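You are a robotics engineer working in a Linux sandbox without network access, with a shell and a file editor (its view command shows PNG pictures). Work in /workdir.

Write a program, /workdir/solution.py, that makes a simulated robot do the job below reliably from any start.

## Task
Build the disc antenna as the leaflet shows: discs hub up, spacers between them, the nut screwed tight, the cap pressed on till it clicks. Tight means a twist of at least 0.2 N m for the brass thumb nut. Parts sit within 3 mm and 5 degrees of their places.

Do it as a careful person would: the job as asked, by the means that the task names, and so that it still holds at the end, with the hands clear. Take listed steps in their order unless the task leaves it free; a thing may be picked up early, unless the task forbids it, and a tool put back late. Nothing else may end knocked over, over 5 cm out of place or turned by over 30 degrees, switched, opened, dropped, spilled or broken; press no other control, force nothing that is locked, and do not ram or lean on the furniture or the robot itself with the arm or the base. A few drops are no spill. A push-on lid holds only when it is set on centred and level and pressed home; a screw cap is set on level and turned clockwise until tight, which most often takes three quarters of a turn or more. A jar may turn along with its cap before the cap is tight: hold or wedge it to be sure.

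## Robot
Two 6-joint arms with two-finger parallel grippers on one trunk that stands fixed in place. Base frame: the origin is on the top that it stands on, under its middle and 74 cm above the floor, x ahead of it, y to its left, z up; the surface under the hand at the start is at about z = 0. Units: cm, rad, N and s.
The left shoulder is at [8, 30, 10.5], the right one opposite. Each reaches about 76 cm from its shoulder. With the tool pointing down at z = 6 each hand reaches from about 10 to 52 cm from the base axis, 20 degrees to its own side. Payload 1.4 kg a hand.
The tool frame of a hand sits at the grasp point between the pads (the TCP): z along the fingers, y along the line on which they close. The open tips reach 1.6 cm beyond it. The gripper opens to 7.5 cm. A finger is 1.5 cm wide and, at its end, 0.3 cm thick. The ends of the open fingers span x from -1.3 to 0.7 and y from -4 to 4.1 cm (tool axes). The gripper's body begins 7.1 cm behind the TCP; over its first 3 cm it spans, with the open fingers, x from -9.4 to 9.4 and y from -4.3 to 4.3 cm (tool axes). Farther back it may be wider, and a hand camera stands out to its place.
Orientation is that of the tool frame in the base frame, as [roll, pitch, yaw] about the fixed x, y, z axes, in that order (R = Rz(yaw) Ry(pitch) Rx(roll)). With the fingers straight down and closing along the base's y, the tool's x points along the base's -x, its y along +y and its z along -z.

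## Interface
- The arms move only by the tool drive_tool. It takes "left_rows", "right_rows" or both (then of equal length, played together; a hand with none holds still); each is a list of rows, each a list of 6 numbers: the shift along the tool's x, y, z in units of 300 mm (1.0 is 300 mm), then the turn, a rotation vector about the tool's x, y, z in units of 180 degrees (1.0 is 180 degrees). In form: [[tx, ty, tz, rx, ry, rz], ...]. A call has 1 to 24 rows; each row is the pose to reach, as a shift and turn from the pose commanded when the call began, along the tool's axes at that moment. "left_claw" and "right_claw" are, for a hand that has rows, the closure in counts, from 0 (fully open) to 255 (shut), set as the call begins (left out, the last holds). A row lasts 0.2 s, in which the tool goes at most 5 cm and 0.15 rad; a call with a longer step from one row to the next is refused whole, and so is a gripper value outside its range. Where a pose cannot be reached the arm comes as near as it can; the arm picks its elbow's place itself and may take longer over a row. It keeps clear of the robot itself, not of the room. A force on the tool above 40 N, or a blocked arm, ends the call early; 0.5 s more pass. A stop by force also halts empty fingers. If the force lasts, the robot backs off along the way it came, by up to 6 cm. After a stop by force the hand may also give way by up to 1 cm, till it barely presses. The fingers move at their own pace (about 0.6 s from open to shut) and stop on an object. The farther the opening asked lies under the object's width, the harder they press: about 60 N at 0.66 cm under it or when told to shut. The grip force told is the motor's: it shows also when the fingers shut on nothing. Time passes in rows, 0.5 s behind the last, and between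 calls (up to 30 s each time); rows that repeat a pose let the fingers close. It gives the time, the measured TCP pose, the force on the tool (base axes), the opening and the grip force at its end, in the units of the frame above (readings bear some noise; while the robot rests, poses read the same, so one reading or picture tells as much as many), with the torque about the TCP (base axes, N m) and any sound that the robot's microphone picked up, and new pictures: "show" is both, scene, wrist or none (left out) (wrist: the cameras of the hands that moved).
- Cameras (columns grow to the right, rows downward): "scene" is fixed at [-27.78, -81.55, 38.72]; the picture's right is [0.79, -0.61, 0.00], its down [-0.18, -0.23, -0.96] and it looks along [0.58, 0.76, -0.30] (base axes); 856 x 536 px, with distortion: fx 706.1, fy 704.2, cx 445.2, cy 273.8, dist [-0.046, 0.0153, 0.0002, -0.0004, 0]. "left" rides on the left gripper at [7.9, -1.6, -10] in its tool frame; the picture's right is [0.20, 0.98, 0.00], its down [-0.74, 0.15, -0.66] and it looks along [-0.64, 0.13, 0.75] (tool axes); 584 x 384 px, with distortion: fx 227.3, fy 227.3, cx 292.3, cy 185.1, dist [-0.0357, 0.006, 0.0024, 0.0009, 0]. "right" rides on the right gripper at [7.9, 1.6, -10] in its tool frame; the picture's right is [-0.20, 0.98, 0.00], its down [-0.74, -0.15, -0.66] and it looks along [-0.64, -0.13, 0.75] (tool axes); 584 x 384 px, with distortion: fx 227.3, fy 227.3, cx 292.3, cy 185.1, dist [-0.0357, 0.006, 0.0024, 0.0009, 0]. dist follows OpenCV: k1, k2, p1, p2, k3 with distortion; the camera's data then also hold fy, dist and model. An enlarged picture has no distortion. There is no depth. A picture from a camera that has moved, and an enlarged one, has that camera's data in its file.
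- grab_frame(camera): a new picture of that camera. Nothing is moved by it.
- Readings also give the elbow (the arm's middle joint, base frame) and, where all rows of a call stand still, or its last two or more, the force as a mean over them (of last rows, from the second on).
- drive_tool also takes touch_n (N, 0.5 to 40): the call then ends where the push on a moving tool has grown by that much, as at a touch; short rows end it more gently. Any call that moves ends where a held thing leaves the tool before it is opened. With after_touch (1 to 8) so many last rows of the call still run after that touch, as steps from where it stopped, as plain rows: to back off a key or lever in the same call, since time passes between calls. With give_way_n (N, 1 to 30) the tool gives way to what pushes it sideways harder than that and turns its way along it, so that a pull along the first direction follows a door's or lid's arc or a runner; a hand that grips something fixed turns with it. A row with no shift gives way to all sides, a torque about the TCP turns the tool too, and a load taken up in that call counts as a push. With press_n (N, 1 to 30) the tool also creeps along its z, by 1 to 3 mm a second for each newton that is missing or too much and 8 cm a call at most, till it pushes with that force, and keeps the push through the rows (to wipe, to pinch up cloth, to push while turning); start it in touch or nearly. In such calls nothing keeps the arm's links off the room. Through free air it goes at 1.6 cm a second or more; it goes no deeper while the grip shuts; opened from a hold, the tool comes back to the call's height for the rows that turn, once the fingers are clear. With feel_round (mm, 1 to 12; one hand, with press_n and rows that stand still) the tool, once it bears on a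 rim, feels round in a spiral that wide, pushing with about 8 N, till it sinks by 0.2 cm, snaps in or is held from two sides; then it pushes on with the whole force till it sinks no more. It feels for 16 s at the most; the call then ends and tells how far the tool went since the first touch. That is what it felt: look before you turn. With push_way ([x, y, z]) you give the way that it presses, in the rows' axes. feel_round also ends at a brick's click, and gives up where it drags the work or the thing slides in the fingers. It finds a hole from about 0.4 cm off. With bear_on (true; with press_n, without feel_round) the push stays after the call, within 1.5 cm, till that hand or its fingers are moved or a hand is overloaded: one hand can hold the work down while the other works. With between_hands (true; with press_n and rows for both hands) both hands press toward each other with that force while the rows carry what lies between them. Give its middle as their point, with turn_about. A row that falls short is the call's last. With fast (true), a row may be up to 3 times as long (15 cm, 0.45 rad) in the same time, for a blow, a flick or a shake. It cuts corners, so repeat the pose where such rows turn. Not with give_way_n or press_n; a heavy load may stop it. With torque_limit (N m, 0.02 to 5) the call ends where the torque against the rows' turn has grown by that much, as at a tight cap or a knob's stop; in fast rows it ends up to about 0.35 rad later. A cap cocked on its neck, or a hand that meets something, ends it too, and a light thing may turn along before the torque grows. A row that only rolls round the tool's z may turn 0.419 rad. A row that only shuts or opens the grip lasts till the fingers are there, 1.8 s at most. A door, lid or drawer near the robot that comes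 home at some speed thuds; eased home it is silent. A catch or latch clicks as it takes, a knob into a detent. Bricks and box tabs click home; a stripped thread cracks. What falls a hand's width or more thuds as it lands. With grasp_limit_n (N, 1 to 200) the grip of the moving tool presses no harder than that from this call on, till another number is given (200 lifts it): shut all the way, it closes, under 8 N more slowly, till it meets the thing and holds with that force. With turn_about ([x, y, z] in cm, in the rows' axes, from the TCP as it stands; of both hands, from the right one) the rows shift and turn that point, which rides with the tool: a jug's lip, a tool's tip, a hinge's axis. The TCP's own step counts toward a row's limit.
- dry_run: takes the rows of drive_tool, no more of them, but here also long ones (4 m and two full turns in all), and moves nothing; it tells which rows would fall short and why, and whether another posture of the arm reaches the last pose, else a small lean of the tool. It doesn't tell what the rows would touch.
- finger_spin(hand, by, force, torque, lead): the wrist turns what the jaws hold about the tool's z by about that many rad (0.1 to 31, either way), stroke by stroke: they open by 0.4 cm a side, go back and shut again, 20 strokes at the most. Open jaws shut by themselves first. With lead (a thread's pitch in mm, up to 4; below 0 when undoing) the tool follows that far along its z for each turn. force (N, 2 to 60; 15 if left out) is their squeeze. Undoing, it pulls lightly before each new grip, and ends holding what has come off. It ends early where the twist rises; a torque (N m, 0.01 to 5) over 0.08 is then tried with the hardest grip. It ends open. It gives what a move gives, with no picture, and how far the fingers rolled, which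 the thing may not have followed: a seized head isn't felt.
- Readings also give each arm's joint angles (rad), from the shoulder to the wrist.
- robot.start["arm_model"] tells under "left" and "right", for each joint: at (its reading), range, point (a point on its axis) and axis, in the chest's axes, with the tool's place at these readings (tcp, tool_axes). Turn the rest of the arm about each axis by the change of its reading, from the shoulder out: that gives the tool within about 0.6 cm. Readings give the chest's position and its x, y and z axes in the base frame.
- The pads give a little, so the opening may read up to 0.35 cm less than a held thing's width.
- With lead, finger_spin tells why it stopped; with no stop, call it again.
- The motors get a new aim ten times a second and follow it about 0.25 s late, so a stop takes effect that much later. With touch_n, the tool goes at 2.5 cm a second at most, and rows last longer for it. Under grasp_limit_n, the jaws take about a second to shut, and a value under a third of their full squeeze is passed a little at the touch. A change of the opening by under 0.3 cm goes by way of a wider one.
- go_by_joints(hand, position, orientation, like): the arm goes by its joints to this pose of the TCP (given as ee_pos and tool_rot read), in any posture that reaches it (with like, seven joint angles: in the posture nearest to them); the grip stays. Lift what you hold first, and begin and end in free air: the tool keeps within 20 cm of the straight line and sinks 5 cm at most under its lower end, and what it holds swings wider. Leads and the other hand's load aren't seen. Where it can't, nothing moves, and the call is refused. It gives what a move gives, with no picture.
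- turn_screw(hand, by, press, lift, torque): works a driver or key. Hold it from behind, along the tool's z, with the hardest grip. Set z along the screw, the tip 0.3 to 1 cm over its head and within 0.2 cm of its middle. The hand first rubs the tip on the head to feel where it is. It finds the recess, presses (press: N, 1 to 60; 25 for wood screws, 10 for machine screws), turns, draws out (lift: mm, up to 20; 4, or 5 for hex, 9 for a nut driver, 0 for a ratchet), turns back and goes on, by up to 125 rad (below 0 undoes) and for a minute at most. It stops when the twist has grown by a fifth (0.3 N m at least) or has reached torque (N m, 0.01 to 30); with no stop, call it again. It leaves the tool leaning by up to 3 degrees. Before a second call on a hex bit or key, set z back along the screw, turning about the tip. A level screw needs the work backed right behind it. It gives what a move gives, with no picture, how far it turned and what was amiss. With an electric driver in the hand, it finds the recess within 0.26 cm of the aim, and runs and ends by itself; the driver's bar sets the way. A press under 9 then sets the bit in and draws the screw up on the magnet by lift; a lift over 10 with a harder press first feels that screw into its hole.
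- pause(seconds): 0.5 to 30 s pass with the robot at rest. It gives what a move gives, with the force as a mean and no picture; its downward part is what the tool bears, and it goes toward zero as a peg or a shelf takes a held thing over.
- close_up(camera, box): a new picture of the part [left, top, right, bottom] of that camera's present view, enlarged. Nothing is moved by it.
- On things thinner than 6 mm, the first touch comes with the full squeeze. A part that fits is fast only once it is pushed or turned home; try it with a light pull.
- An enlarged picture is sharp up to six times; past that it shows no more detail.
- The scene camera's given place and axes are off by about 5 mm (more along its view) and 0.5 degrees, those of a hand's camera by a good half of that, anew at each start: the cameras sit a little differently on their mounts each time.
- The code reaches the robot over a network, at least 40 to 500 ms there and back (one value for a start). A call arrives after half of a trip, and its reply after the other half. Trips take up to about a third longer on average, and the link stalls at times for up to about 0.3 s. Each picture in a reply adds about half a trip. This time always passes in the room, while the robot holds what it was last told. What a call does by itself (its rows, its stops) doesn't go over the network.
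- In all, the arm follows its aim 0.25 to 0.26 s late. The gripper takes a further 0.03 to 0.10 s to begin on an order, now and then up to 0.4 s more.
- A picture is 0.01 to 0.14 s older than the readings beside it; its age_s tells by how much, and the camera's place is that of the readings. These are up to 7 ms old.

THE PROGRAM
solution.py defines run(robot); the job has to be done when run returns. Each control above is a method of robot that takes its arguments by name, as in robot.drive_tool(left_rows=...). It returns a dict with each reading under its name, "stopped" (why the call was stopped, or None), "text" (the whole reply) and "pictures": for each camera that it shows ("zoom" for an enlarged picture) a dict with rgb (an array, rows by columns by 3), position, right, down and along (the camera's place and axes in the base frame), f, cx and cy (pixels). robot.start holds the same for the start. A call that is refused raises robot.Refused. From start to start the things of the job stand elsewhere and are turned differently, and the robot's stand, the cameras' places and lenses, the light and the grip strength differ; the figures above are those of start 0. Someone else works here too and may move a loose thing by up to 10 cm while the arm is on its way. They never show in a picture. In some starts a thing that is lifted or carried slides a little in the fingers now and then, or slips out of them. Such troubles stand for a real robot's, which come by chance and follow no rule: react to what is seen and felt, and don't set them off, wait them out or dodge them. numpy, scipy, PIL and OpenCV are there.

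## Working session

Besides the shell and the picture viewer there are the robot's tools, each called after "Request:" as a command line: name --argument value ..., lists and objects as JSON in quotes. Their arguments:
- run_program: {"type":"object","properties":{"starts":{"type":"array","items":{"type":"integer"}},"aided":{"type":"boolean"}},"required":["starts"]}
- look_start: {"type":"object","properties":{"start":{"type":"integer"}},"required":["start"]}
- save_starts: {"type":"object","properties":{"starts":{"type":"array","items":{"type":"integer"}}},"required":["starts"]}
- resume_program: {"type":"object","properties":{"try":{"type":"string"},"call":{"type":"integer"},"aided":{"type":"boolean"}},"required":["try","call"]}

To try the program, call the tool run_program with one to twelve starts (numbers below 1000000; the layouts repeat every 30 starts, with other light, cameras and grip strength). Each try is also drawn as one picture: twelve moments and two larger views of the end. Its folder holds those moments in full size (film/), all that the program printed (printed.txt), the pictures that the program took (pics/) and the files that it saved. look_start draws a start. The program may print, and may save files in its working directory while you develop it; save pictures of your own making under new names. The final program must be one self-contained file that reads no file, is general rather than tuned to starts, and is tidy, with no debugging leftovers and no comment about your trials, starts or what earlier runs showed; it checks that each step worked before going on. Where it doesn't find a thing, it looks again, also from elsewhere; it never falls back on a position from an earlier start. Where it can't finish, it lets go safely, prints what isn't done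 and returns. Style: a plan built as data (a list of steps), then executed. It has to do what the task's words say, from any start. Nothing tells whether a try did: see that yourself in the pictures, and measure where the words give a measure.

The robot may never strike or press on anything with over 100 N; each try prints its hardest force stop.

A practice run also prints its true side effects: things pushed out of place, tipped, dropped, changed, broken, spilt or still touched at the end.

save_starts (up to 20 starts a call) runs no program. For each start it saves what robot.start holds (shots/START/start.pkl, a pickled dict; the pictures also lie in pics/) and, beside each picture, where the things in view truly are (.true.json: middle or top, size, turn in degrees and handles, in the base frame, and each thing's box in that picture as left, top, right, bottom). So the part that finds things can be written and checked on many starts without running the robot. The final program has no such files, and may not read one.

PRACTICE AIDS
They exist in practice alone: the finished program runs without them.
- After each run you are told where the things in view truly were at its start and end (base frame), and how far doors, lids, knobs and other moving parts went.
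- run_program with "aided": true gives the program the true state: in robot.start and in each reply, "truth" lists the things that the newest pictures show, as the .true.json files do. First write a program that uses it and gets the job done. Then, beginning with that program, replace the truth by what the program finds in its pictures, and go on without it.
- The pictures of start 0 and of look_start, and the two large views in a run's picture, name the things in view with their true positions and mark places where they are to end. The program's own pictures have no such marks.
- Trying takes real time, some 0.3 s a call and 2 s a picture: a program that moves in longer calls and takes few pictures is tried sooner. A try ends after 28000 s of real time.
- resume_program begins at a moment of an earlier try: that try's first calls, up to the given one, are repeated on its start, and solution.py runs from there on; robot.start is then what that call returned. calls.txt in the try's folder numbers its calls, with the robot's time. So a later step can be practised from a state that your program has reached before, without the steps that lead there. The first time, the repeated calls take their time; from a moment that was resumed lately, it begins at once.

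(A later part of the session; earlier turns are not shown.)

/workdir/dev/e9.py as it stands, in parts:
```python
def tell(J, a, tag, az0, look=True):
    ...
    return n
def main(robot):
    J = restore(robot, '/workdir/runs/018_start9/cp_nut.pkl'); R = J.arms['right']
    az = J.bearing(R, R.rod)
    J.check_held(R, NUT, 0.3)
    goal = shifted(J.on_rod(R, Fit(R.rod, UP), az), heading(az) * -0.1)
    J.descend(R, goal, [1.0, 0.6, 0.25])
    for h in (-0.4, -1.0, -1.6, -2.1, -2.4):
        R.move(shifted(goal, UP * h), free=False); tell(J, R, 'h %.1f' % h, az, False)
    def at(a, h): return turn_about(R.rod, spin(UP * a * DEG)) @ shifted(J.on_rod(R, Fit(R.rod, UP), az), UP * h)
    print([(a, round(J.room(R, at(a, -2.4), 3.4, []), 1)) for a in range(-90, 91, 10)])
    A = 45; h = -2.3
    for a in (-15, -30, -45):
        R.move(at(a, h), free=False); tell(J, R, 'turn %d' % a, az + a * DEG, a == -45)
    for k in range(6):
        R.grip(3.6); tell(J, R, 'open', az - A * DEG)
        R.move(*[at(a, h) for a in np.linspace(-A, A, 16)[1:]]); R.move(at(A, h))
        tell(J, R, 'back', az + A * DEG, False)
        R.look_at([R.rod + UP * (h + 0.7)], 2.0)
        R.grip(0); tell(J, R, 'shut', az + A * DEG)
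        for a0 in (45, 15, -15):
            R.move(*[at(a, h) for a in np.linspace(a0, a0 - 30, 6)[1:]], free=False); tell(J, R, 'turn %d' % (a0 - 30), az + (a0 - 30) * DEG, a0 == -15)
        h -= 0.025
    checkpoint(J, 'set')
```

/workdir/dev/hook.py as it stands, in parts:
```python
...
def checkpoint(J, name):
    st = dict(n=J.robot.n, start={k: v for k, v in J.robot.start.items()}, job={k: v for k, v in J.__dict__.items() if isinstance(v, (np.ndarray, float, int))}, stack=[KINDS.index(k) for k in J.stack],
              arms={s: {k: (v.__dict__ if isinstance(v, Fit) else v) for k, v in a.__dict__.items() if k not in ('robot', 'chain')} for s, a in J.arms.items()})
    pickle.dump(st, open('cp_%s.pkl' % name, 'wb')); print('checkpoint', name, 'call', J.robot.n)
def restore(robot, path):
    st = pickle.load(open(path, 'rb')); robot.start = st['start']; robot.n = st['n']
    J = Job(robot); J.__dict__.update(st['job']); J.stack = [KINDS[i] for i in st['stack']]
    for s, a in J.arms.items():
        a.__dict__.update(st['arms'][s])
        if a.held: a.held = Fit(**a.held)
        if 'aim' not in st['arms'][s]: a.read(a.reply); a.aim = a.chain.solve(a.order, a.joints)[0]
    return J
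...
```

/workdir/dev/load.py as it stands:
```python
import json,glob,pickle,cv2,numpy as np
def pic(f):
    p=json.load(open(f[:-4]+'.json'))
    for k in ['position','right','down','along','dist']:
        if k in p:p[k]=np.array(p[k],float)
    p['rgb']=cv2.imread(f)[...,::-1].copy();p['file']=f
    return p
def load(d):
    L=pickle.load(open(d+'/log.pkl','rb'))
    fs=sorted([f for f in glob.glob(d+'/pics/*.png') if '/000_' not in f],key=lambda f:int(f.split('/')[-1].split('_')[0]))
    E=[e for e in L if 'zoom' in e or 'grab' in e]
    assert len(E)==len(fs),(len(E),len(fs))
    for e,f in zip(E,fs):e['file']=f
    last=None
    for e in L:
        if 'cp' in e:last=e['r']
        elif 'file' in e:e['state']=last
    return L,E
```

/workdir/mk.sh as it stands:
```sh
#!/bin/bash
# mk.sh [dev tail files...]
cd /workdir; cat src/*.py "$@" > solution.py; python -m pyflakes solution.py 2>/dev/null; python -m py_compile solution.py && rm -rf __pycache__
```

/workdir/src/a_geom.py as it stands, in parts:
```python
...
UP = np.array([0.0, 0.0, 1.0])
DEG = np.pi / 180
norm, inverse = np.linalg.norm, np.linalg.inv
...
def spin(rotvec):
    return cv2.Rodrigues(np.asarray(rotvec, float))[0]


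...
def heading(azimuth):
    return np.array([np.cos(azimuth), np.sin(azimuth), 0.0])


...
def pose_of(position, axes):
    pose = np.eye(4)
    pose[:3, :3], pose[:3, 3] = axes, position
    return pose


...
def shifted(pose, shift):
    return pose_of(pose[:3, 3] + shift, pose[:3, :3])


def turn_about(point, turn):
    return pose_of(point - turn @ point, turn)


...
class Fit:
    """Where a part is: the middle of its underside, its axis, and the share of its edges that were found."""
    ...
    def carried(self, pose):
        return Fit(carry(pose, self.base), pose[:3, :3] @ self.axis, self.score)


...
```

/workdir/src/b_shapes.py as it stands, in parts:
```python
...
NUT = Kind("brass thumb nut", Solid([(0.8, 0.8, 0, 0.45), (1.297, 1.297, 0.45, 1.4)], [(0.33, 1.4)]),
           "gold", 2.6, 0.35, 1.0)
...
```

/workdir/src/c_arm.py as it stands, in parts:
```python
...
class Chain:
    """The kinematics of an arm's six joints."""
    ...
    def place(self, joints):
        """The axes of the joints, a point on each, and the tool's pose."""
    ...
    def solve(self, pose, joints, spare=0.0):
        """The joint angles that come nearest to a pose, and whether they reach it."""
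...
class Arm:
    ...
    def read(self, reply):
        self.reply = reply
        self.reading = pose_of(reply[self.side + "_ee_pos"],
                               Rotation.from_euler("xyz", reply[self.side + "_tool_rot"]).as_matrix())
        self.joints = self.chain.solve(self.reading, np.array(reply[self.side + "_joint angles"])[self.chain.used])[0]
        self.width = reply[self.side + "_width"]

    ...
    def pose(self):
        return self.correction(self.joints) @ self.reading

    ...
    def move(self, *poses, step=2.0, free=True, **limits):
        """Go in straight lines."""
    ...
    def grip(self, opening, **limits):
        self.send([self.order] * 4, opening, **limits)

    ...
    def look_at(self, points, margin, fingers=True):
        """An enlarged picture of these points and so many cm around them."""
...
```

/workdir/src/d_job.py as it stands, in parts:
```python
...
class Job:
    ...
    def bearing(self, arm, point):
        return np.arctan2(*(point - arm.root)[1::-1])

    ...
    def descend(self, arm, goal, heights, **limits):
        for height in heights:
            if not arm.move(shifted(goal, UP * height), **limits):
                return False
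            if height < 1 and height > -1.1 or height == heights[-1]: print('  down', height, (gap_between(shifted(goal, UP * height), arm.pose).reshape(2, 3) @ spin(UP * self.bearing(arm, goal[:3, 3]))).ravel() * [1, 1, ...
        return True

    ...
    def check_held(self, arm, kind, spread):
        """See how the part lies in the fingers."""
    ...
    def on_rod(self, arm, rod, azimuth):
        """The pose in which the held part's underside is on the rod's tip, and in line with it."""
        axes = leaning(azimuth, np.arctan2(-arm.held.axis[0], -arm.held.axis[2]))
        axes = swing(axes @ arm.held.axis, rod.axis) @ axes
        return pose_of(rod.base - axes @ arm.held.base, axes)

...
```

```bash
cd /workdir; cat > dev/stiff.py <<'E'
import sys; sys.path[:0]=['dev']
from dims import *
exec(open('src/c_arm.py').read())
np.set_printoptions(precision=2,suppress=True,linewidth=200)
def go(run,side,cp,resumed):
    L=pickle.load(open(run+'/log.pkl','rb')); C=pickle.load(open(cp,'rb')); st=C['start']
    ch=Chain(st['arm_model'][side],np.array(st['chest position']))
    P=lambda r: pose_of(r[side+'_ee_pos'],Rotation.from_euler('xyz',r[side+'_tool_rot']).as_matrix())
    cmd=C['arms'][side]['order'] if resumed else P(st); X=[];Y=[]
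    for e in L:
        rows=e['kw'].get(side+'_rows')
        if e['name']!='drive_tool' or not rows: continue
        r=rows[-1]; cmd=cmd@pose_of(np.array(r[:3])*30,spin(np.array(r[3:])*np.pi))
        q=np.array(e['r'][side+'_joint angles'])[ch.used]; qr,_=ch.solve(P(e['r']),q); qc,_=ch.solve(cmd,qr)
        axes,points,tool=ch.place(qr)
        tau=np.cross(axes,(tool[:3,3]-points)/100)@np.array(e['r'][side+'_force'])+axes@np.array(e['r'][side+'_wrist_torque'])
        X.append(qr-qc);Y.append(tau)
    X=np.array(X);Y=np.array(Y)
    for j in range(6):
        A=np.c_[X[:,j],np.ones(len(X))]; c=np.linalg.lstsq(A,Y[:,j],rcond=None)[0]
        print(run,side,j,'kp %.1f off %.2f  tau sd %.2f res %.3f'%(c[0],c[1],Y[:,j].std(),(A@c-Y[:,j]).std()))
    return X,Y
X,Y=go('runs/024_start9','right','runs/018_start9/cp_nut.pkl',True)
for x,y in list(zip(X,Y))[:22]: print(x/DEG,y)
go('runs/018_start16','right','runs/018_start16/cp_nut.pkl',False)
go('runs/018_start16','left','runs/018_start16/cp_nut.pkl',False)
E
python dev/stiff.py; python - <<'E'
import json,glob,numpy as np
for s in range(30):
    t=json.load(open(glob.glob(f'/workdir/shots/{s}/pics/*scene*.true.json')[0]))
    t=t if isinstance(t,list) else t.get('things',t)
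    f=[x for x in t if x['name']=='antenna foot'][0]; c=np.array(f['centre'][:2])
    print(s,c,f['yaw'],'dL %.0f dR %.0f'%(np.linalg.norm(c-[6,30]),np.linalg.norm(c-[6,-30])),end=' | ' if s%2==0 else '\n')
E
```

```text
runs/024_start9 right 0 kp 215.4 off -0.27  tau sd 0.90 res 0.759
runs/024_start9 right 1 kp 197.1 off -0.35  tau sd 2.62 res 2.144
runs/024_start9 right 2 kp 145.2 off -0.11  tau sd 2.72 res 2.363
runs/024_start9 right 3 kp -54.5 off -0.66  tau sd 1.80 res 1.563
runs/024_start9 right 4 kp 9.3 off 0.13  tau sd 0.21 res 0.196
runs/024_start9 right 5 kp 13.3 off 0.08  tau sd 0.25 res 0.170
[-0.06 -0.46  0.41 -1.39 -0.41 -0.24] [-0.31  0.71  0.74  0.3   0.11 -0.03]
[-0.03  0.1  -0.15  0.19 -0.27  0.07] [-0.34 -0.94 -2.51 -2.1   0.03  0.06]
[-0.13  0.26 -0.29  0.2  -0.48 -0.35] [-0.06 -1.15 -2.87 -2.35 -0.01  0.06]
[-0.05 -0.03 -0.57  0.22 -0.44 -0.32] [-0.09 -3.18 -3.39 -1.5  -0.04  0.04]
[-0.05 -0.63 -0.59 -0.07 -0.56 -0.44] [ 0.12 -5.86 -4.61 -1.01 -0.18  0.06]
[-0.08 -0.97 -1.01  0.01 -0.57 -0.54] [ 0.21 -7.93 -5.39 -0.47 -0.19  0.08]
[-0.04 -1.2  -0.89 -0.4  -0.61 -0.58] [-0.09 -8.68 -5.73 -0.35 -0.09  0.02]
[-0.1  -1.38 -0.89 -0.62 -0.56 -0.57] [-0.01 -8.93 -5.81 -0.26 -0.07  0.04]
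[ 0.09 -1.05 -1.27 -2.09 -0.02 -1.79] [-0.1  -7.39 -3.88  0.68  0.2  -0.26]
[ 0.08 -0.97 -0.71 -3.46  0.61 -1.85] [-0.41 -4.29 -2.02  0.65  0.35 -0.29]
[-0.02 -0.49  0.36 -4.33  0.35 -1.01] [-1.36  1.98  2.98  2.04  0.3  -0.38]
[ 0.09 -0.27  0.1  -1.56  0.51 -0.57] [ 0.04 -1.09 -1.63 -1.14  0.17  0.09]
[ 0.06 -0.21 -0.16 -1.05  0.37  0.43] [ 1.41  1.55  3.    2.27 -0.16  0.35]
[ 0.12 -0.29  0.02 -0.93  0.09 -0.02] [-0.51 -1.11 -1.63 -1.06  0.07 -0.08]
[ 0.   -0.12 -0.29 -0.83 -0.03 -0.1 ] [ 0.54 -0.79  1.06  1.91 -0.21  0.4 ]
[-0.18  0.1  -0.24  0.79 -0.86 -1.03] [-1.52 -2.08 -3.15 -1.72  0.21 -0.14]
[-0.11 -0.09 -0.03 -0.31 -0.78 -1.14] [-0.72 -0.27  1.84  2.07 -0.05 -0.15]
[-0.06 -0.31  0.13 -0.4  -1.   -1.38] [-1.57 -0.05  1.99  2.27  0.17 -0.39]
[-0.07 -0.13 -0.25 -0.28 -0.47 -0.9 ] [-0.2   0.74  2.13  1.98 -0.09 -0.31]
[ 0.05  0.31 -0.97 -0.61  0.19  0.34] [ 1.42  1.6   3.04  2.3  -0.17  0.33]
[ 0.05  0.44 -0.43  0.15 -0.59 -0.07] [ 0.03  0.29 -0.27 -0.44 -0.06  0.04]
[ 0.15  0.41 -0.59  0.38 -0.63  0.09] [-0.94 -0.74 -2.43 -2.03  0.08 -0.16]
runs/018_start16 right 0 kp 9.4 off 0.03  tau sd 0.28 res 0.281
runs/018_start16 right 1 kp -86.5 off -0.43  tau sd 1.18 res 1.084
runs/018_start16 right 2 kp 71.1 off -1.33  tau sd 2.09 res 1.998
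runs/018_start16 right 3 kp -83.8 off -0.50  tau sd 1.84 res 1.522
runs/018_start16 right 4 kp -2.3 off -0.00  tau sd 0.12 res 0.122
runs/018_start16 right 5 kp 7.0 off -0.00  tau sd 0.07 res 0.048
runs/018_start16 left 0 kp -27.1 off -0.05  tau sd 0.23 res 0.227
runs/018_start16 left 1 kp -43.3 off -0.22  tau sd 0.86 res 0.841
runs/018_start16 left 2 kp 81.3 off -0.89  tau sd 1.76 res 1.702
runs/018_start16 left 3 kp -67.2 off -0.16  tau sd 1.37 res 1.138
runs/018_start16 left 4 kp 6.6 off 0.01  tau sd 0.12 res 0.113
runs/018_start16 left 5 kp 6.5 off 0.01  tau sd 0.06 res 0.046
0 [18.3 -5.5] 55.0 dL 38 dR 27 | 1 [26.7  1.8] -61.0 dL 35 dR 38
2 [ 21.3 -12.8] 173.0 dL 45 dR 23 | 3 [39.2 -9.9] 137.0 dL 52 dR 39
4 [39.3 -4.5] -7.0 dL 48 dR 42 | 5 [20.3 -7.5] 28.0 dL 40 dR 27
6 [36.7 -1.5] -120.0 dL 44 dR 42 | 7 [18.1 13.3] -69.0 dL 21 dR 45
8 [17.3 12.4] -10.0 dL 21 dR 44 | 9 [28.7  5.8] 148.0 dL 33 dR 42
10 [19.7  2.4] -67.0 dL 31 dR 35 | 11 [ 21.3 -11.1] 117.0 dL 44 dR 24
12 [21.3  3.5] -13.0 dL 31 dR 37 | 13 [24.2 -5. ] -157.0 dL 39 dR 31
14 [38.   5.5] 84.0 dL 40 dR 48 | 15 [41.7  5.2] -27.0 dL 43 dR 50
16 [42.   7.1] 92.0 dL 43 dR 52 | 17 [25.   1.8] -141.0 dL 34 dR 37
18 [13.8  7.2] -47.0 dL 24 dR 38 | 19 [25.6 -8.4] 107.0 dL 43 dR 29
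20 [27.4 -8.9] 129.0 dL 44 dR 30 | 21 [31.1 -0.2] -79.0 dL 39 dR 39
22 [16.9 -1.6] -27.0 dL 33 dR 30 | 23 [19.3 -5.6] -177.0 dL 38 dR 28
24 [17.2  5.4] 59.0 dL 27 dR 37 | 25 [35.   3.2] 72.0 dL 39 dR 44
26 [ 22.4 -10.3] -150.0 dL 44 dR 26 | 27 [ 25.2 -11. ] 37.0 dL 45 dR 27
28 [ 20. -11.] 63.0 dL 43 dR 24 | 29 [ 29.2 -13.3] -10.0 dL 49 dR 29
```

```bash
cd /workdir; python - <<'E'
s=open('dev/e9.py').read()
a=s.index("def main(robot):")
s=s[:a]+'''def main(robot):
    J = restore(robot, '/workdir/runs/018_start9/cp_nut.pkl'); R = J.arms['right']
    az = J.bearing(R, R.rod)
    J.check_held(R, NUT, 0.3)
    for out in (-0.25, -0.1, -0.4):
        goal = shifted(J.on_rod(R, Fit(R.rod, UP), az), heading(az) * out)
        J.descend(R, goal, [1.0, 0.6, 0.25])
        J.descend(R, goal, [-0.1, -0.5], free=False)
        if R.pose[2, 3] < goal[2, 3] - 0.3: break
    else: return
    for h in (-1.0, -1.6, -2.1, -2.4):
        R.move(shifted(goal, UP * h), free=False); tell(J, R, 'h %.1f' % h, az, False)
    R.errors[-2:] = R.held.carried(R.pose).base[:2]
    def at(a, h): return turn_about(R.rod, spin(UP * a * DEG)) @ shifted(J.on_rod(R, Fit(R.rod, UP), az), UP * h)
    A = 45; h = -2.3
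    for a in (-15, -30, -45):
        R.move(at(a, h), free=False); tell(J, R, 'turn %d' % a, az + a * DEG, a == -45)
    for k in range(6):
        R.grip(3.6); tell(J, R, 'open', az - A * DEG)
        R.move(*[at(a, h) for a in np.linspace(-A, A, 16)[1:]]); R.move(at(A, h))
        tell(J, R, 'back', az + A * DEG, False)
        R.look_at([R.rod + UP * (h + 0.7)], 2.0)
        R.grip(0); tell(J, R, 'shut', az + A * DEG)
        if R.width < 2.2: return
        for a0 in (45, 15, -15):
            R.move(*[at(a, h) for a in np.linspace(a0, a0 - 30, 6)[1:]], free=False); tell(J, R, 'turn %d' % (a0 - 30), az + (a0 - 30) * DEG, a0 == -15)
        h -= 0.025
    checkpoint(J, 'set')
'''
open('dev/e9.py','w').write(s)
E
./mk.sh dev/hook.py dev/e9.py
```

```text
(no output)
```

Request:
resume_program --try "018_start9" --call 522 --aided true

```text
start 9: the program ran to its end; ended at 744 s after 80 calls; force stops 0; side effects: da nut is still touched; picture: runs/025_start9/film.png
truly, at the start (base frame, cm): antenna foot middle [28.7, 5.8, 10.4], turned 148.0 degrees; large silver disc middle [35.0, 35.4, 1.0], turned -83.0 degrees; short white spacer middle [24.7, -17.1, 1.0], turned -180.0 degrees; copper disc middle [37.4, 25.0, 1.0], turned -83.0 degrees; short white spacer middle [24.1, -25.8, 1.0], turned -91.0 degrees; gold disc middle [23.3, 35.2, 1.0], turned -83.0 degrees; long black spacer middle [24.0, -32.8, 1.4], turned -91.0 degrees; small silver disc middle [23.8, 23.0, 1.0], turned -83.0 degrees; long black spacer middle [30.8, -18.9, 1.4], turned -91.0 degrees; small silver disc middle [26.2, 29.0, 1.0], turned -173.0 degrees; long black spacer middle [30.7, -25.9, 1.4], turned -91.0 degrees; small silver disc middle [38.0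, -19.1, 1.0], turned 148.0 degrees; brass thumb nut middle [38.7, -27.2, 1.1], turned -91.0 degrees; red tip cap middle [38.6, -33.4, 1.2], turned -91.0 degrees; spacer tray middle [31.9, -25.9, 0.6], turned -91.0 degrees; disc tray middle [30.2, 30.0, 0.6], turned -83.0 degrees
truly, at the end (base frame, cm): antenna foot middle [28.6, 5.8, 10.4], turned 147.0 degrees; large silver disc middle [28.6, 5.8, 3.2], turned -141.0 degrees; copper disc middle [28.6, 5.8, 5.5], turned -121.0 degrees; short white spacer middle [28.6, 5.8, 6.7], turned -10.0 degrees; gold disc middle [28.6, 5.7, 7.8], turned 171.0 degrees; long black spacer middle [28.6, 5.7, 9.4], turned 19.0 degrees; small silver disc middle [28.6, 5.8, 14.2], turned -139.0 degrees; long black spacer middle [28.6, 5.8, 15.8], turned -56.0 degrees; small silver disc middle [28.6, 5.8, 11.0], turned 111.0 degrees; long black spacer middle [28.6, 5.8, 12.6], turned -33.0 degrees; small silver disc middle [28.5, 5.8, 17.4], turned -174.0 degrees; brass thumb nut middle [28.6, 5.7, 19.1], turned 108.0 degrees; red tip cap middle [38.6, -33.6, 1.2], turned -90.0 degrees; disc tray middle [30.2, 30.0, 0.6], turned -83.0 degrees; blue test plug middle [20.9, 45.5, 0.6], turned 90.0 degrees; blue test plug middle [20.9, 49.5, 0.6], turned 90.0 degrees
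 ] F [-2.6  -4.56 -3.9 ] T [0.04 0.03 0.09] w 3.57 | [[28.7, 5.8, 19.2], 0, 15.0] [[28.7, 5.8, 10.4], 0, 148.0]
back nut-rod [ 0.03  0.1  -2.58] tilt [0.2 0.1] F [-0.66  0.75 -0.6 ] T [-0.09  0.03 -0.09] w 3.57 | None None
shut nut-rod [ 0.13 -0.07 -2.58] tilt [-0.12  0.01] F [-4.14  6.5  -2.6 ] T [ 0.   -0.04 -0.01] w 2.5 | [[28.7, 5.8, 19.2], 0, 15.0] [[28.7, 5.8, 10.4], 0, 148.0]
turn 15 nut-rod [ 0.17 -0.02 -2.52] tilt [-0.38 -0.19] F [ 9.11 -3.76  4.1 ] T [-0.    0.27  0.12] w 2.5 | None None
turn -15 nut-rod [ 0.1   0.04 -2.53] tilt [-0.46 -0.17] F [ 2.94 -0.62  0.7 ] T [-0.1   0.08  0.16] w 2.5 | None None
turn -45 nut-rod [ 0.01  0.05 -2.52] tilt [-0.26  0.01] F [-2.43 -6.64 -5.1 ] T [-0.13 -0.03  0.13] w 2.5 | [[28.6, 5.7, 19.1], 0, -74.0] [[28.6, 5.8, 10.4], 0, 147.0]
open nut-rod [ 0.03  0.11 -2.19] tilt [ 0.23 -0.03] F [-0.26 -0.25  0.  ] T [0.09 0.05 0.12] w 3.57 | [[28.6, 5.8, 19.1], 0, -74.0] [[28.6, 5.8, 10.4], 0, 147.0]
back nut-rod [ 0.04  0.2  -2.52] tilt [0.31 0.11] F [-2.86  3.37 -4.3 ] T [-0.   -0.07 -0.03] w 3.57 | None None
shut nut-rod [ 0.07  0.03 -2.57] tilt [-0.21  0.02] F [-2.69  3.23 -1.1 ] T [ 0.28 -0.03 -0.04] w 2.44 | [[28.6, 5.8, 19.1], 0, -74.0] [[28.6, 5.8, 10.4], 0, 147.0]
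turn 15 nut-rod [-0.02 -0.11 -2.54] tilt [-0.25  0.12] F [ 7.42 -1.47  3.1 ] T [-0.23 -0.15  0.1 ] w 2.44 | None None
turn -15 nut-rod [-0.03  0.03 -2.55] tilt [-0.35  0.05] F [-7.22 -1.3  -4.7 ] T [-0.09  0.04  0.16] w 2.44 | None None
turn -45 nut-rod [-0.08  0.09 -2.51] tilt [-0.19  0.29] F [-3.87 -7.66 -6.3 ] T [ 0.05 -0.09  0.1 ] w 2.44 | [[28.6, 5.8, 19.1], 0, -163.0] [[28.6, 5.8, 10.4], 0, 147.0]
open nut-rod [-0.05 -0.03 -2.41] tilt [-0.06  0.05] F [4.62 5.87 3.3 ] T [0.03 0.06 0.07] w 3.54 | [[28.6, 5.8, 19.1], 0, -163.0] [[28.6, 5.8, 10.4], 0, 147.0]
back nut-rod [-0.04  0.   -2.39] tilt [0.03 0.01] F [1.15 1.09 1.3 ] T [-0.06  0.03 -0.1 ] w 3.54 | None None
shut nut-rod [-0.04 -0.05 -2.54] tilt [0.04 0.24] F [ 2.89 -4.19  3.6 ] T [ 0.02  0.14 -0.05] w 2.49 | [[28.6, 5.8, 19.1], 0, -163.0] [[28.6, 5.8, 10.4], 0, 147.0]
turn 15 nut-rod [ 0.01  0.02 -2.52] tilt [-0.08 -0.09] F [ 6.33 -3.62  5.  ] T [-0.14  0.09  0.11] w 2.49 | None None
turn -15 nut-rod [ 0.02  0.04 -2.55] tilt [-0.22 -0.21] F [-6.21 -3.02 -3.3 ] T [-0.08 -0.13  0.12] w 2.49 | None None
turn -45 nut-rod [-0.09  0.09 -2.49] tilt [-0.1  -0.02] F [-3.71 -6.88 -3.5 ] T [-0.15  0.13  0.15] w 2.49 | [[28.6, 5.7, 19.1], 0, 108.0] [[28.6, 5.8, 10.4], 0, 147.0]
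checkpoint set call 602
```

```bash
cd /workdir; head -32 $(ls -d runs/* | tail -1)/printed.txt
```

```text
held score 0.82 [0.66 0.02 1.93] [-0.03 -0.01  0.04] [-0.05  0.26  0.03] 2.47
  down 0.6 [ 0.04 -0.04 -0.12  0.06 -0.17  0.09] [5.41 0.3  2.7 ]
  down 0.25 [ 0.09  0.05  0.13  0.06 -0.17  0.15] [ 3.32 -0.34  3.9 ]
  down -0.1 [ 0.08  0.02 -0.21 -0.01  0.29  0.08] [ 8.37 -0.4   5.4 ]
  down -0.5 [ 0.08  0.05 -0.16 -0.01  0.29  0.08] [ 9.   -0.82  5.  ]
h -1.0 nut-rod [-0.19  0.09 -1.14] tilt [0.01 0.52] F [ 7.92 -1.17  4.8 ] T [0.05 0.15 0.01] w 2.45 | None None
h -1.6 nut-rod [-0.21  0.09 -1.72] tilt [-0.01  0.29] F [ 8.2  -0.87  4.4 ] T [0.05 0.13 0.02] w 2.45 | None None
h -2.1 nut-rod [-0.24  0.11 -2.13] tilt [-0.01  0.29] F [ 7.67 -1.34  4.9 ] T [0.01 0.22 0.06] w 2.45 | None None
h -2.4 nut-rod [-0.27  0.1  -2.22] tilt [ 0.06 -0.11] F [ 3.93 -0.9   8.  ] T [-0.06  0.26 -0.03] w 2.45 | None None
turn -15 nut-rod [ 0.01  0.07 -2.2 ] tilt [-0.12 -0.21] F [-6.65 -2.76 -6.4 ] T [ 0.03 -0.04  0.12] w 2.45 | None None
turn -30 nut-rod [-0.03  0.08 -2.18] tilt [-0.11 -0.11] F [5.7  2.82 7.6 ] T [-0.05  0.36  0.1 ] w 2.45 | None None
turn -45 nut-rod [-0.05  0.14 -2.18] tilt [-0.06 -0.25] F [-3.89 -7.25 -5.2 ] T [-0.03  0.2   0.16] w 2.45 | [[28.7, 5.8, 19.2], 0, -80.0] [[28.7, 5.8, 10.4], 0, 148.0]
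open nut-rod [-0.01  0.16 -2.2 ] tilt [ 0.15 -0.29] F [-4.43 -6.42 -4.9 ] T [0.01 0.05 0.09] w 3.56 | [[28.7, 5.8, 19.2], 0, -80.0] [[28.7, 5.8, 10.4], 0, 148.0]
back nut-rod [-0.03  0.01 -2.45] tilt [0.03 0.01] F [ 3.26 -2.94  2.7 ] T [-0.05  0.04 -0.06] w 3.56 | None None
shut nut-rod [ 0.03 -0.15 -2.47] tilt [-0.29 -0.14] F [ 1.9 -0.2 -0.2] T [ 0.25  0.13 -0.02] w 2.49 | [[28.7, 5.8, 19.2], 0, -81.0] [[28.7, 5.8, 10.4], 0, 148.0]
turn 15 nut-rod [ 0.16 -0.   -2.45] tilt [-0.31  0.16] F [ 7.03 -3.5   3.3 ] T [-0.02  0.07  0.08] w 2.49 | None None
turn -15 nut-rod [ 0.13  0.03 -2.45] tilt [-0.45  0.01] F [-6.42 -3.1  -5.7 ] T [-0.06 -0.04  0.13] w 2.49 | None None
turn -45 nut-rod [ 0.04  0.1  -2.46] tilt [-0.3   0.07] F [-2.68 -8.32 -3.3 ] T [-0.11  0.25  0.12] w 2.49 | [[28.7, 5.8, 19.2], 0, -170.0] [[28.7, 5.8, 10.4], 0, 148.0]
open nut-rod [ 0.11  0.15 -2.13] tilt [ 0.06 -0.12] F [-4.87 -7.04 -6.1 ] T [ 0.08 -0.03  0.11] w 3.56 | [[28.7, 5.8, 19.2], 0, -170.0] [[28.7, 5.8, 10.4], 0, 148.0]
back nut-rod [-0.05  0.03 -2.39] tilt [0.23 0.23] F [1.75 0.04 2.  ] T [-0.02  0.   -0.07] w 3.56 | None None
shut nut-rod [ 0.03 -0.1  -2.39] tilt [-0.2   0.03] F [-0.69  1.58  0.1 ] T [-0.06  0.07 -0.03] w 2.47 | [[28.7, 5.8, 19.2], 0, -170.0] [[28.7, 5.8, 10.4], 0, 148.0]
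turn 15 nut-rod [ 0.12  0.02 -2.33] tilt [-0.42 -0.29] F [ 6.74 -3.91  4.1 ] T [-0.05 -0.11  0.08] w 2.47 | None None
turn -15 nut-rod [ 0.07  0.06 -2.37] tilt [-0.46 -0.33] F [ 2.1   0.54 -0.1 ] T [-0.13  0.11  0.11] w 2.47 | None None
turn -45 nut-rod [ 0.04  0.11 -2.34] tilt [-0.31 -0.11] F [-4.02 -6.92 -3.3 ] T [-0.23 -0.    0.13] w 2.47 | [[28.7, 5.8, 19.2], 0, 101.0] [[28.7, 5.8, 10.4], 0, 148.0]
open nut-rod [-0.    0.13 -2.3 ] tilt [ 0.07 -0.14] F [4.02 4.97 4.6 ] T [0.   0.02 0.06] w 3.56 | [[28.7, 5.8, 19.2], 0, 100.0] [[28.7, 5.8, 10.4], 0, 148.0]
back nut-rod [-0.2   0.32 -2.64] tilt [0.66 0.48] F [ 3.55 -4.94  2.7 ] T [ 0.07  0.06 -0.03] w 3.56 | None None
shut nut-rod [-0.07 -0.03 -2.63] tilt [-0.09  0.42] F [-3.11  6.08 -3.8 ] T [ 0.22 -0.01  0.01] w 2.49 | [[28.7, 5.8, 19.2], 0, 100.0] [[28.7, 5.8, 10.4], 0, 148.0]
turn 15 nut-rod [-0.08  0.01 -2.61] tilt [-0.14  0.61] F [ 7.5  -3.34  2.9 ] T [-0.04  0.05  0.11] w 2.49 | None None
turn -15 nut-rod [-0.13  0.02 -2.65] tilt [-0.33  0.34] F [-6.95 -2.49 -5.1 ] T [-0.15  0.04  0.14] w 2.49 | None None
turn -45 nut-rod [-0.2   0.07 -2.6 ] tilt [-0.18  0.47] F [-3.37 -8.69 -6.1 ] T [-0.04  0.15  0.14] w 2.49 | [[28.6, 5.7, 19.2], 0, 12.0] [[28.7, 5.8, 10.4], 0, 148.0]
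open nut-rod [ 0.01  0.12 -2.35] tilt [ 0.15 -0.3 ] F [-2.6  -4.56 -3.9 ] T [0.04 0.03 0.09] w 3.57 | [[28.7, 5.8, 19.2], 0, 15.0] [[28.7, 5.8, 10.4], 0, 148.0]
back nut-rod [ 0.03  0.1  -2.58] tilt [0.2 0.1] F [-0.66  0.75 -0.6 ] T [-0.09  0.03 -0.09] w 3.57 | None None
```

```bash
cd /workdir; python - <<'E'
s=open('dev/e9.py').read()
a=s.index("    A = 45; h = -2.3")
s=s[:a]+'''    A = 45; h = -2.2
    R.move(*[at(a, h) for a in np.linspace(0, -A, 8)[1:]], free=False)
    for k in range(32):
        R.grip(3.6)
        R.move(*[at(a, h) for a in np.linspace(-A, A, 14)[1:]])
        tell(J, R, 'back', az + A * DEG, False)
        R.grip(0)
        if R.width < 2.2: return
        ok = R.move(*[at(a, h - 0.025) for a in np.linspace(A, -A, 16)[1:]], free=False, torque_limit=0.15)
        tell(J, R, 'turn %d' % k, az - A * DEG, k % 4 == 0 or not ok)
        h -= 0.025
        if not ok: break
    R.look_at([R.rod + UP * (h + 0.7)], 2.0)
    checkpoint(J, 'set')
    now = np.arctan2(R.pose[1, 2], R.pose[0, 2]) - az
    print('stopped at', now / DEG)
    for a in now / DEG - np.arange(1, 12) * 2:
        if a < -52: break
        R.move(at(a, h), free=False); tell(J, R, 'more %.0f lag %.1f' % (a, (np.arctan2(R.pose[1, 2], R.pose[0, 2]) - az) / DEG - a), az + a * DEG)
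'''
open('dev/e9.py','w').write(s)
E
./mk.sh dev/hook.py dev/e9.py
```

```text
(no output)
```

Request:
resume_program --try "018_start9" --call 522 --aided true

```text
start 9: the program ran to its end; ended at 1053 s after 153 calls; force stops 0; side effects: da nut is still touched; picture: runs/026_start9/film.png
truly, at the start (base frame, cm): antenna foot middle [28.7, 5.8, 10.4], turned 148.0 degrees; large silver disc middle [35.0, 35.4, 1.0], turned -83.0 degrees; short white spacer middle [24.7, -17.1, 1.0], turned -180.0 degrees; copper disc middle [37.4, 25.0, 1.0], turned -83.0 degrees; short white spacer middle [24.1, -25.8, 1.0], turned -91.0 degrees; gold disc middle [23.3, 35.2, 1.0], turned -83.0 degrees; long black spacer middle [24.0, -32.8, 1.4], turned -91.0 degrees; small silver disc middle [23.8, 23.0, 1.0], turned -83.0 degrees; long black spacer middle [30.8, -18.9, 1.4], turned -91.0 degrees; small silver disc middle [26.2, 29.0, 1.0], turned -173.0 degrees; long black spacer middle [30.7, -25.9, 1.4], turned -91.0 degrees; small silver disc middle [38.0, -19.1, 1.0], turned 148.0 degrees; brass thumb nut middle [38.7, -27.2, 1.1], turned -91.0 degrees; red tip cap middle [38.6, -33.4, 1.2], turned -91.0 degrees; spacer tray middle [31.9, -25.9, 0.6], turned -91.0 degrees; disc tray middle [30.2, 30.0, 0.6], turned -83.0 degrees
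truly, at the end (base frame, cm): antenna foot middle [28.7, 5.8, 10.4], turned 148.0 degrees; large silver disc middle [28.7, 5.9, 3.2], turned -142.0 degrees; copper disc middle [28.7, 5.9, 5.5], turned -125.0 degrees; short white spacer middle [28.7, 5.9, 6.6], turned -15.0 degrees; gold disc middle [28.7, 5.8, 7.8], turned 164.0 degrees; long black spacer middle [28.7, 5.8, 9.4], turned 11.0 degrees; small silver disc middle [28.7, 5.8, 14.1], turned -152.0 degrees; long black spacer middle [28.8, 5.8, 15.7], turned -70.0 degrees; small silver disc middle [28.7, 5.8, 11.0], turned 101.0 degrees; long black spacer middle [28.8, 5.9, 12.5], turned -43.0 degrees; small silver disc middle [28.8, 5.8, 17.3], turned 171.0 degrees; brass thumb nut middle [28.7, 5.8, 18.6], turned -59.0 degrees; red tip cap middle [38.6, -33.6, 1.2], turned -90.0 degrees; disc tray middle [30.2, 30.0, 0.6], turned -83.0 degrees; blue test plug middle [20.9, 45.5, 0.6], turned 90.0 degrees; blue test plug middle [20.9, 49.5, 0.6], turned 90.0 degrees
 F [-3.32  8.47 -5.6 ] T [-0.08  0.05 -0.1 ] w 3.63 | None None
turn 20 nut-rod [ 0.16  0.03 -2.72] tilt [-0.28 -0.44] F [-3.62 -6.49  0.5 ] T [-0.37  0.15  0.14] w 2.27 | [[28.7, 5.8, 18.7], 0, -143.0] [[28.7, 5.8, 10.4], 0, 148.0]
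back nut-rod [-0.07  0.   -2.78] tilt [ 0.11 -0.  ] F [-1.79  6.   -4.2 ] T [-0.11  0.03 -0.09] w 3.59 | None None
turn 21 nut-rod [-0.01  0.05 -2.72] tilt [-0.18 -0.08] F [2.08 1.6  2.1 ] T [-0.31  0.19  0.17] w 2.32 | None None
back nut-rod [-0.06 -0.02 -2.73] tilt [ 0.11 -0.  ] F [-4.28  7.76 -5.8 ] T [-0.05  0.05 -0.09] w 3.61 | None None
turn 22 nut-rod [ 0.11  0.04 -2.72] tilt [-0.29 -0.5 ] F [-4.07 -6.19  0.1 ] T [-0.28  0.02  0.16] w 2.3 | None None
back nut-rod [ 0.03  0.02 -2.7 ] tilt [0.06 0.11] F [-4.15  7.93 -5.6 ] T [-0.06 -0.03 -0.09] w 3.63 | None None
   #659 stopped in row 15 (right hand): the torque grew by the amount asked; the commanded pose is now the measured one ['stopped in row 15 (right hand): the torque grew by the amount asked; the commanded pose is now the measured one']
turn 23 nut-rod [ 0.19  0.02 -2.69] tilt [-0.13 -0.92] F [4.71 6.77 8.2 ] T [-0.16  0.18 -0.2 ] w 2.31 | [[28.7, 5.8, 18.6], 0, -45.0] [[28.7, 5.8, 10.4], 0, 148.0]
checkpoint set call 661
stopped at -37.64279685202268
more -40 lag 0.0 nut-rod [ 0.1   0.08 -2.72] tilt [-0.43 -0.62] F [-4.58 -6.64  0.9 ] T [ 0.19 -0.28  0.21] w 2.31 | [[28.7, 5.8, 18.6], 0, -47.0] [[28.7, 5.8, 10.4], 0, 148.0]
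more -42 lag 0.1 nut-rod [ 0.1   0.07 -2.73] tilt [-0.26 -0.49] F [-4.07 -6.14  0.3 ] T [-0.01 -0.02  0.2 ] w 2.31 | [[28.7, 5.8, 18.6], 0, -49.0] [[28.7, 5.8, 10.4], 0, 148.0]
more -44 lag 0.3 nut-rod [ 0.1   0.07 -2.73] tilt [-0.23 -0.27] F [-3.22 -6.23 -0.3 ] T [-0.03 -0.05  0.22] w 2.31 | [[28.7, 5.8, 18.6], 0, -51.0] [[28.7, 5.8, 10.4], 0, 148.0]
more -46 lag 0.4 nut-rod [ 0.08  0.08 -2.72] tilt [-0.28 -0.52] F [-2.83 -6.98 -0.1 ] T [-0.04  0.26  0.25] w 2.28 | [[28.7, 5.8, 18.6], 0, -52.0] [[28.7, 5.8, 10.4], 0, 148.0]
more -48 lag 0.2 nut-rod [ 0.08  0.08 -2.71] tilt [-0.23 -0.32] F [-3.9  -7.06  0.2 ] T [ 0.1  -0.07  0.18] w 2.28 | [[28.7, 5.8, 18.6], 0, -55.0] [[28.7, 5.8, 10.4], 0, 148.0]
more -50 lag 0.2 nut-rod [ 0.07  0.09 -2.69] tilt [-0.2 -0.4] F [-1.87 -7.52  0.3 ] T [-0.02  0.18  0.18] w 2.28 | [[28.7, 5.8, 18.6], 0, -57.0] [[28.7, 5.8, 10.4], 0, 148.0]
more -52 lag 0.3 nut-rod [ 0.07  0.07 -2.69] tilt [-0.28 -0.51] F [-2.44 -6.8  -0.2 ] T [-0.2   0.21  0.19] w 2.28 | [[28.7, 5.8, 18.6], 0, -58.0] [[28.7, 5.8, 10.4], 0, 148.0]
```

```bash
cd /workdir; sed -n 9,70p runs/026_start9/printed.txt | cut -c1-220; ls runs/026_start9/pics | tail -12
```

```text
h -2.4 nut-rod [-0.26  0.1  -2.24] tilt [-0.04 -0.1 ] F [3.17 0.63 7.7 ] T [0.   0.25 0.03] w 2.45 | None None
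back nut-rod [ 0.18 -0.13 -2.08] tilt [-0.13 -0.27] F [-3.28  8.16 -6.4 ] T [-0.1   0.04 -0.08] w 3.56 | None None
turn 0 nut-rod [ 0.29  0.13 -2.05] tilt [-0.35 -0.92] F [-2.7  -5.97  0.3 ] T [-0.17  0.03  0.13] w 2.46 | [[28.7, 5.8, 19.2], 0, -170.0] [[28.7, 5.8, 10.4], 0, 148.0]
back nut-rod [ 0.09 -0.12 -2.09] tilt [-0.34 -0.27] F [-0.91  2.95 -1.  ] T [-0.09 -0.01 -0.11] w 3.56 | None None
turn 1 nut-rod [ 0.21  0.08 -2.13] tilt [-0.37 -1.  ] F [-3.65 -5.67  0.4 ] T [-0.39  0.14  0.13] w 2.49 | None None
back nut-rod [ 0.01  0.01 -2.28] tilt [-0.23 -0.15] F [-3.77  8.26 -6.2 ] T [-0.11  0.05 -0.08] w 3.57 | None None
turn 2 nut-rod [ 0.06  0.08 -2.26] tilt [-0.33 -0.32] F [-0.95 -2.56 -0.1 ] T [-0.19  0.16  0.11] w 2.46 | None None
back nut-rod [ 0.05 -0.02 -2.2 ] tilt [-0.03 -0.05] F [-2.76  5.8  -4.6 ] T [-0.09 -0.   -0.1 ] w 3.58 | None None
turn 3 nut-rod [ 0.16  0.05 -2.2 ] tilt [-0.35 -0.59] F [-2.86 -6.24 -0.6 ] T [-0.37  0.11  0.13] w 2.49 | None None
back nut-rod [ 0.02 -0.01 -2.25] tilt [ 0.11 -0.  ] F [-4.31  8.58 -5.6 ] T [-0.08  0.03 -0.1 ] w 3.57 | None None
turn 4 nut-rod [ 0.11  0.1  -2.23] tilt [-0.34 -0.77] F [-3.04 -6.61 -1.4 ] T [-0.12  0.09  0.13] w 2.48 | [[28.7, 5.8, 19.1], 0, -167.0] [[28.7, 5.8, 10.4], 0, 148.0]
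back nut-rod [ 0.04  0.   -2.33] tilt [0.12 0.22] F [0.63 1.5  0.  ] T [-0.06 -0.01 -0.08] w 3.59 | None None
turn 5 nut-rod [ 0.05  0.09 -2.52] tilt [-0.21 -0.17] F [-3.59 -6.8  -5.1 ] T [-0.06  0.01  0.13] w 2.48 | None None
back nut-rod [ 0.04  0.03 -2.34] tilt [ 0.05 -0.11] F [-1.51  4.92 -3.6 ] T [-0.08 -0.02 -0.12] w 3.6 | None None
turn 6 nut-rod [ 0.13  0.06 -2.32] tilt [-0.29 -0.55] F [-3.82 -6.45 -0.3 ] T [-0.3   0.06  0.12] w 2.47 | None None
back nut-rod [ 0.03 -0.03 -2.4 ] tilt [ 0.05 -0.01] F [-3.36  6.33 -7.1 ] T [-0.05  0.04 -0.08] w 3.59 | None None
turn 7 nut-rod [ 0.14  0.1  -2.37] tilt [-0.33 -0.46] F [-4.22 -6.88 -1.  ] T [-0.16 -0.04  0.12] w 2.46 | None None
back nut-rod [ 0.05 -0.02 -2.42] tilt [-0.14  0.01] F [-4.03  8.01 -5.7 ] T [-0.07  0.04 -0.1 ] w 3.57 | None None
turn 8 nut-rod [ 0.16  0.04 -2.41] tilt [-0.34 -0.48] F [-4.11 -6.39 -1.  ] T [-0.32 -0.01  0.12] w 2.5 | [[28.7, 5.8, 19.0], 0, -163.0] [[28.7, 5.8, 10.4], 0, 148.0]
back nut-rod [-0.03 -0.02 -2.37] tilt [ 0.1  -0.01] F [-4.13  7.52 -5.4 ] T [-0.11  0.02 -0.11] w 3.57 | None None
turn 9 nut-rod [ 0.1   0.07 -2.39] tilt [-0.25 -0.6 ] F [-2.81 -6.97  0.  ] T [-0.32  0.19  0.15] w 2.46 | None None
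back nut-rod [ 0.02  0.04 -2.34] tilt [0.01 0.06] F [ 0.51  1.94 -0.9 ] T [-0.07  0.06 -0.1 ] w 3.56 | None None
turn 10 nut-rod [ 0.13 -0.   -2.47] tilt [-0.26 -0.84] F [-3.6  -5.88  0.1 ] T [-0.36  0.07  0.14] w 2.46 | None None
back nut-rod [ 0.02 -0.05 -2.51] tilt [ 0. -0.] F [-3.92  7.07 -4.9 ] T [-0.12  0.03 -0.09] w 3.57 | None None
turn 11 nut-rod [ 0.13  0.09 -2.49] tilt [-0.2  -0.73] F [-3.66 -6.18 -1.  ] T [-0.27  0.13  0.15] w 2.49 | None None
back nut-rod [-0.08 -0.06 -2.6 ] tilt [-0.03  0.01] F [-4.35  7.46 -6.3 ] T [-0.08 -0.   -0.09] w 3.55 | None None
turn 12 nut-rod [ 0.03  0.06 -2.56] tilt [-0.32 -0.34] F [ 1.02 -3.39 -0.3 ] T [-0.16  0.24  0.13] w 2.46 | [[28.7, 5.8, 18.9], 0, -158.0] [[28.7, 5.8, 10.4], 0, 148.0]
back nut-rod [ 0.    0.08 -2.58] tilt [-0.04 -0.05] F [-3.43  6.96 -4.8 ] T [-0.02  0.01 -0.13] w 3.57 | None None
turn 13 nut-rod [ 0.11  0.09 -2.59] tilt [-0.33 -0.45] F [-4.61 -7.3  -1.  ] T [-0.15  0.03  0.17] w 2.45 | None None
back nut-rod [-0.07 -0.02 -2.54] tilt [-0.02  0.07] F [-3.8   7.65 -6.  ] T [-0.07 -0.01 -0.12] w 3.58 | None None
turn 14 nut-rod [ 0.05  0.11 -2.56] tilt [-0.43 -0.45] F [-3.33 -6.55  0.9 ] T [-0.16  0.22  0.11] w 2.42 | None None
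back nut-rod [ 0.06  0.08 -2.54] tilt [-0.04  0.  ] F [-4.15  7.42 -4.7 ] T [-0.06  0.05 -0.11] w 3.62 | None None
turn 15 nut-rod [ 0.2   0.06 -2.51] tilt [-0.54 -0.62] F [1.96 2.04 4.4 ] T [-0.26  0.02  0.18] w 2.4 | None None
back nut-rod [ 0.04 -0.05 -2.6 ] tilt [-0.05 -0.  ] F [-1.33  3.35 -2.9 ] T [-0.06  0.04 -0.07] w 3.62 | None None
turn 16 nut-rod [ 0.18  0.07 -2.57] tilt [-0.25 -0.61] F [-3.89 -5.82  0.3 ] T [-0.33 -0.02  0.15] w 2.38 | [[28.7, 5.8, 18.8], 0, -150.0] [[28.7, 5.8, 10.4], 0, 148.0]
back nut-rod [ 0.07  0.03 -2.58] tilt [-0.01  0.05] F [-3.75  6.42 -4.7 ] T [-0.08  0.03 -0.09] w 3.59 | None None
turn 17 nut-rod [ 0.28  0.08 -2.62] tilt [-0.37 -1.  ] F [-3.52 -6.   -0.2 ] T [-0.33 -0.03  0.14] w 2.31 | None None
back nut-rod [ 0.01 -0.04 -2.66] tilt [0.12 0.  ] F [-3.96  8.3  -5.9 ] T [-0.07  0.02 -0.08] w 3.63 | None None
turn 18 nut-rod [ 0.24 -0.01 -2.65] tilt [-0.25 -0.59] F [-3.55 -6.61  0.4 ] T [-0.3   0.06  0.13] w 2.31 | None None
back nut-rod [ 0.03 -0.04 -2.69] tilt [-0.02  0.12] F [-3.37  7.26 -6.3 ] T [-0.08  0.01 -0.12] w 3.6 | None None
turn 19 nut-rod [ 0.1   0.06 -2.78] tilt [-0.37 -0.2 ] F [-1.69 -3.63 -0.5 ] T [-0.28  0.12  0.14] w 2.3 | None None
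back nut-rod [-0.01  0.01 -2.72] tilt [-0.14 -0.16] F [-3.32  8.47 -5.6 ] T [-0.08  0.05 -0.1 ] w 3.63 | None None
turn 20 nut-rod [ 0.16  0.03 -2.72] tilt [-0.28 -0.44] F [-3.62 -6.49  0.5 ] T [-0.37  0.15  0.14] w 2.27 | [[28.7, 5.8, 18.7], 0, -143.0] [[28.7, 5.8, 10.4], 0, 148.0]
back nut-rod [-0.07  0.   -2.78] tilt [ 0.11 -0.  ] F [-1.79  6.   -4.2 ] T [-0.11  0.03 -0.09] w 3.59 | None None
turn 21 nut-rod [-0.01  0.05 -2.72] tilt [-0.18 -0.08] F [2.08 1.6  2.1 ] T [-0.31  0.19  0.17] w 2.32 | None None
back nut-rod [-0.06 -0.02 -2.73] tilt [ 0.11 -0.  ] F [-4.28  7.76 -5.8 ] T [-0.05  0.05 -0.09] w 3.61 | None None
turn 22 nut-rod [ 0.11  0.04 -2.72] tilt [-0.29 -0.5 ] F [-4.07 -6.19  0.1 ] T [-0.28  0.02  0.16] w 2.3 | None None
back nut-rod [ 0.03  0.02 -2.7 ] tilt [0.06 0.11] F [-4.15  7.93 -5.6 ] T [-0.06 -0.03 -0.09] w 3.63 | None None
   #659 stopped in row 15 (right hand): the torque grew by the amount asked; the commanded pose is now the measured one ['stopped in row 15 (right hand): the torque grew by the amount asked; the commanded pose is now the
turn 23 nut-rod [ 0.19  0.02 -2.69] tilt [-0.13 -0.92] F [4.71 6.77 8.2 ] T [-0.16  0.18 -0.2 ] w 2.31 | [[28.7, 5.8, 18.6], 0, -45.0] [[28.7, 5.8, 10.4], 0, 148.0]
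checkpoint set call 661
stopped at -37.64279685202268
more -40 lag 0.0 nut-rod [ 0.1   0.08 -2.72] tilt [-0.43 -0.62] F [-4.58 -6.64  0.9 ] T [ 0.19 -0.28  0.21] w 2.31 | [[28.7, 5.8, 18.6], 0, -47.0] [[28.7, 5.8, 10.4], 0, 148.0]
more -42 lag 0.1 nut-rod [ 0.1   0.07 -2.73] tilt [-0.26 -0.49] F [-4.07 -6.14  0.3 ] T [-0.01 -0.02  0.2 ] w 2.31 | [[28.7, 5.8, 18.6], 0, -49.0] [[28.7, 5.8, 10.4], 0, 148.0]
more -44 lag 0.3 nut-rod [ 0.1   0.07 -2.73] tilt [-0.23 -0.27] F [-3.22 -6.23 -0.3 ] T [-0.03 -0.05  0.22] w 2.31 | [[28.7, 5.8, 18.6], 0, -51.0] [[28.7, 5.8, 10.4], 0, 148.0]
more -46 lag 0.4 nut-rod [ 0.08  0.08 -2.72] tilt [-0.28 -0.52] F [-2.83 -6.98 -0.1 ] T [-0.04  0.26  0.25] w 2.28 | [[28.7, 5.8, 18.6], 0, -52.0] [[28.7, 5.8, 10.4], 0, 148.0]
more -48 lag 0.2 nut-rod [ 0.08  0.08 -2.71] tilt [-0.23 -0.32] F [-3.9  -7.06  0.2 ] T [ 0.1  -0.07  0.18] w 2.28 | [[28.7, 5.8, 18.6], 0, -55.0] [[28.7, 5.8, 10.4], 0, 148.0]
more -50 lag 0.2 nut-rod [ 0.07  0.09 -2.69] tilt [-0.2 -0.4] F [-1.87 -7.52  0.3 ] T [-0.02  0.18  0.18] w 2.28 | [[28.7, 5.8, 18.6], 0, -57.0] [[28.7, 5.8, 10.4], 0, 148.0]
more -52 lag 0.3 nut-rod [ 0.07  0.07 -2.69] tilt [-0.28 -0.51] F [-2.44 -6.8  -0.2 ] T [-0.2   0.21  0.19] w 2.28 | [[28.7, 5.8, 18.6], 0, -58.0] [[28.7, 5.8, 10.4], 0, 148.0]
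722_scene.json
722_scene.png
724_scene.json
724_scene.png
726_scene.json
726_scene.png
728_scene.json
728_scene.png
730_scene.json
730_scene.png
732_scene.json
732_scene.png
```

```bash
cd /workdir; ls runs/026_start9/pics | grep zoom; ls runs/025_start9/pics | grep zoom | grep png; tail -32 runs/026_start9/calls.txt | cut -c1-200 | head -16; python - <<'E'
import pickle
L=pickle.load(open('/workdir/runs/026_start9/log.pkl','rb'))
print([(e['n'],round(e['r']['t']),e['r']['right_width'],e['r']['right_grasp_force']) for e in L if e['kw'].get('right_claw')==255])
E
```

```text
574_zoom.json
574_zoom.png
575_zoom.json
575_zoom.png
718_zoom.json
718_zoom.png
574_zoom.png
575_zoom.png
593_zoom.png
604_zoom.png
615_zoom.png
626_zoom.png
637_zoom.png
648_zoom.png
644 993.3 s grab_frame
645 995.1 s drive_tool
646 1000.6 s drive_tool
647 1002.0 s drive_tool
648 1003.6 s drive_tool
649 1009.2 s drive_tool
650 1010.9 s drive_tool
651 1016.5 s drive_tool
652 1017.6 s drive_tool
653 1019.3 s drive_tool
654 1024.8 s drive_tool
655 1026.5 s drive_tool
656 1032.1 s drive_tool
657 1033.5 s drive_tool
658 1035.2 s drive_tool
659 1042.1 s drive_tool
[(537, 660, 2.46, 54.3), (543, 676, 2.51, 54.2), (548, 692, 2.46, 54.3), (553, 708, 2.49, 54.3), (558, 725, 2.48, 54.2), (564, 743, 2.48, 54.3), (569, 759, 2.48, 53.7), (574, 775, 2.46, 54.0), (579, 791, 2.5, 54.7), (585, 808, 2.47, 54.1), (590, 824, 2.48, 53.9), (595, 840, 2.5, 54.6), (600, 856, 2.44, 54.4), (606, 872, 2.45, 54.2), (611, 890, 2.43, 54.2), (616, 906, 2.41, 54.6), (621, 922, 2.41, 54.2), (627, 939, 2.35, 54.0), (632, 954, 2.3, 54.2), (637, 971, 2.3, 54.1), (642, 988, 2.29, 53.5), (648, 1004, 2.32, 53.7), (653, 1019, 2.31, 54.0), (658, 1035, 2.32, 54.1)]
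```

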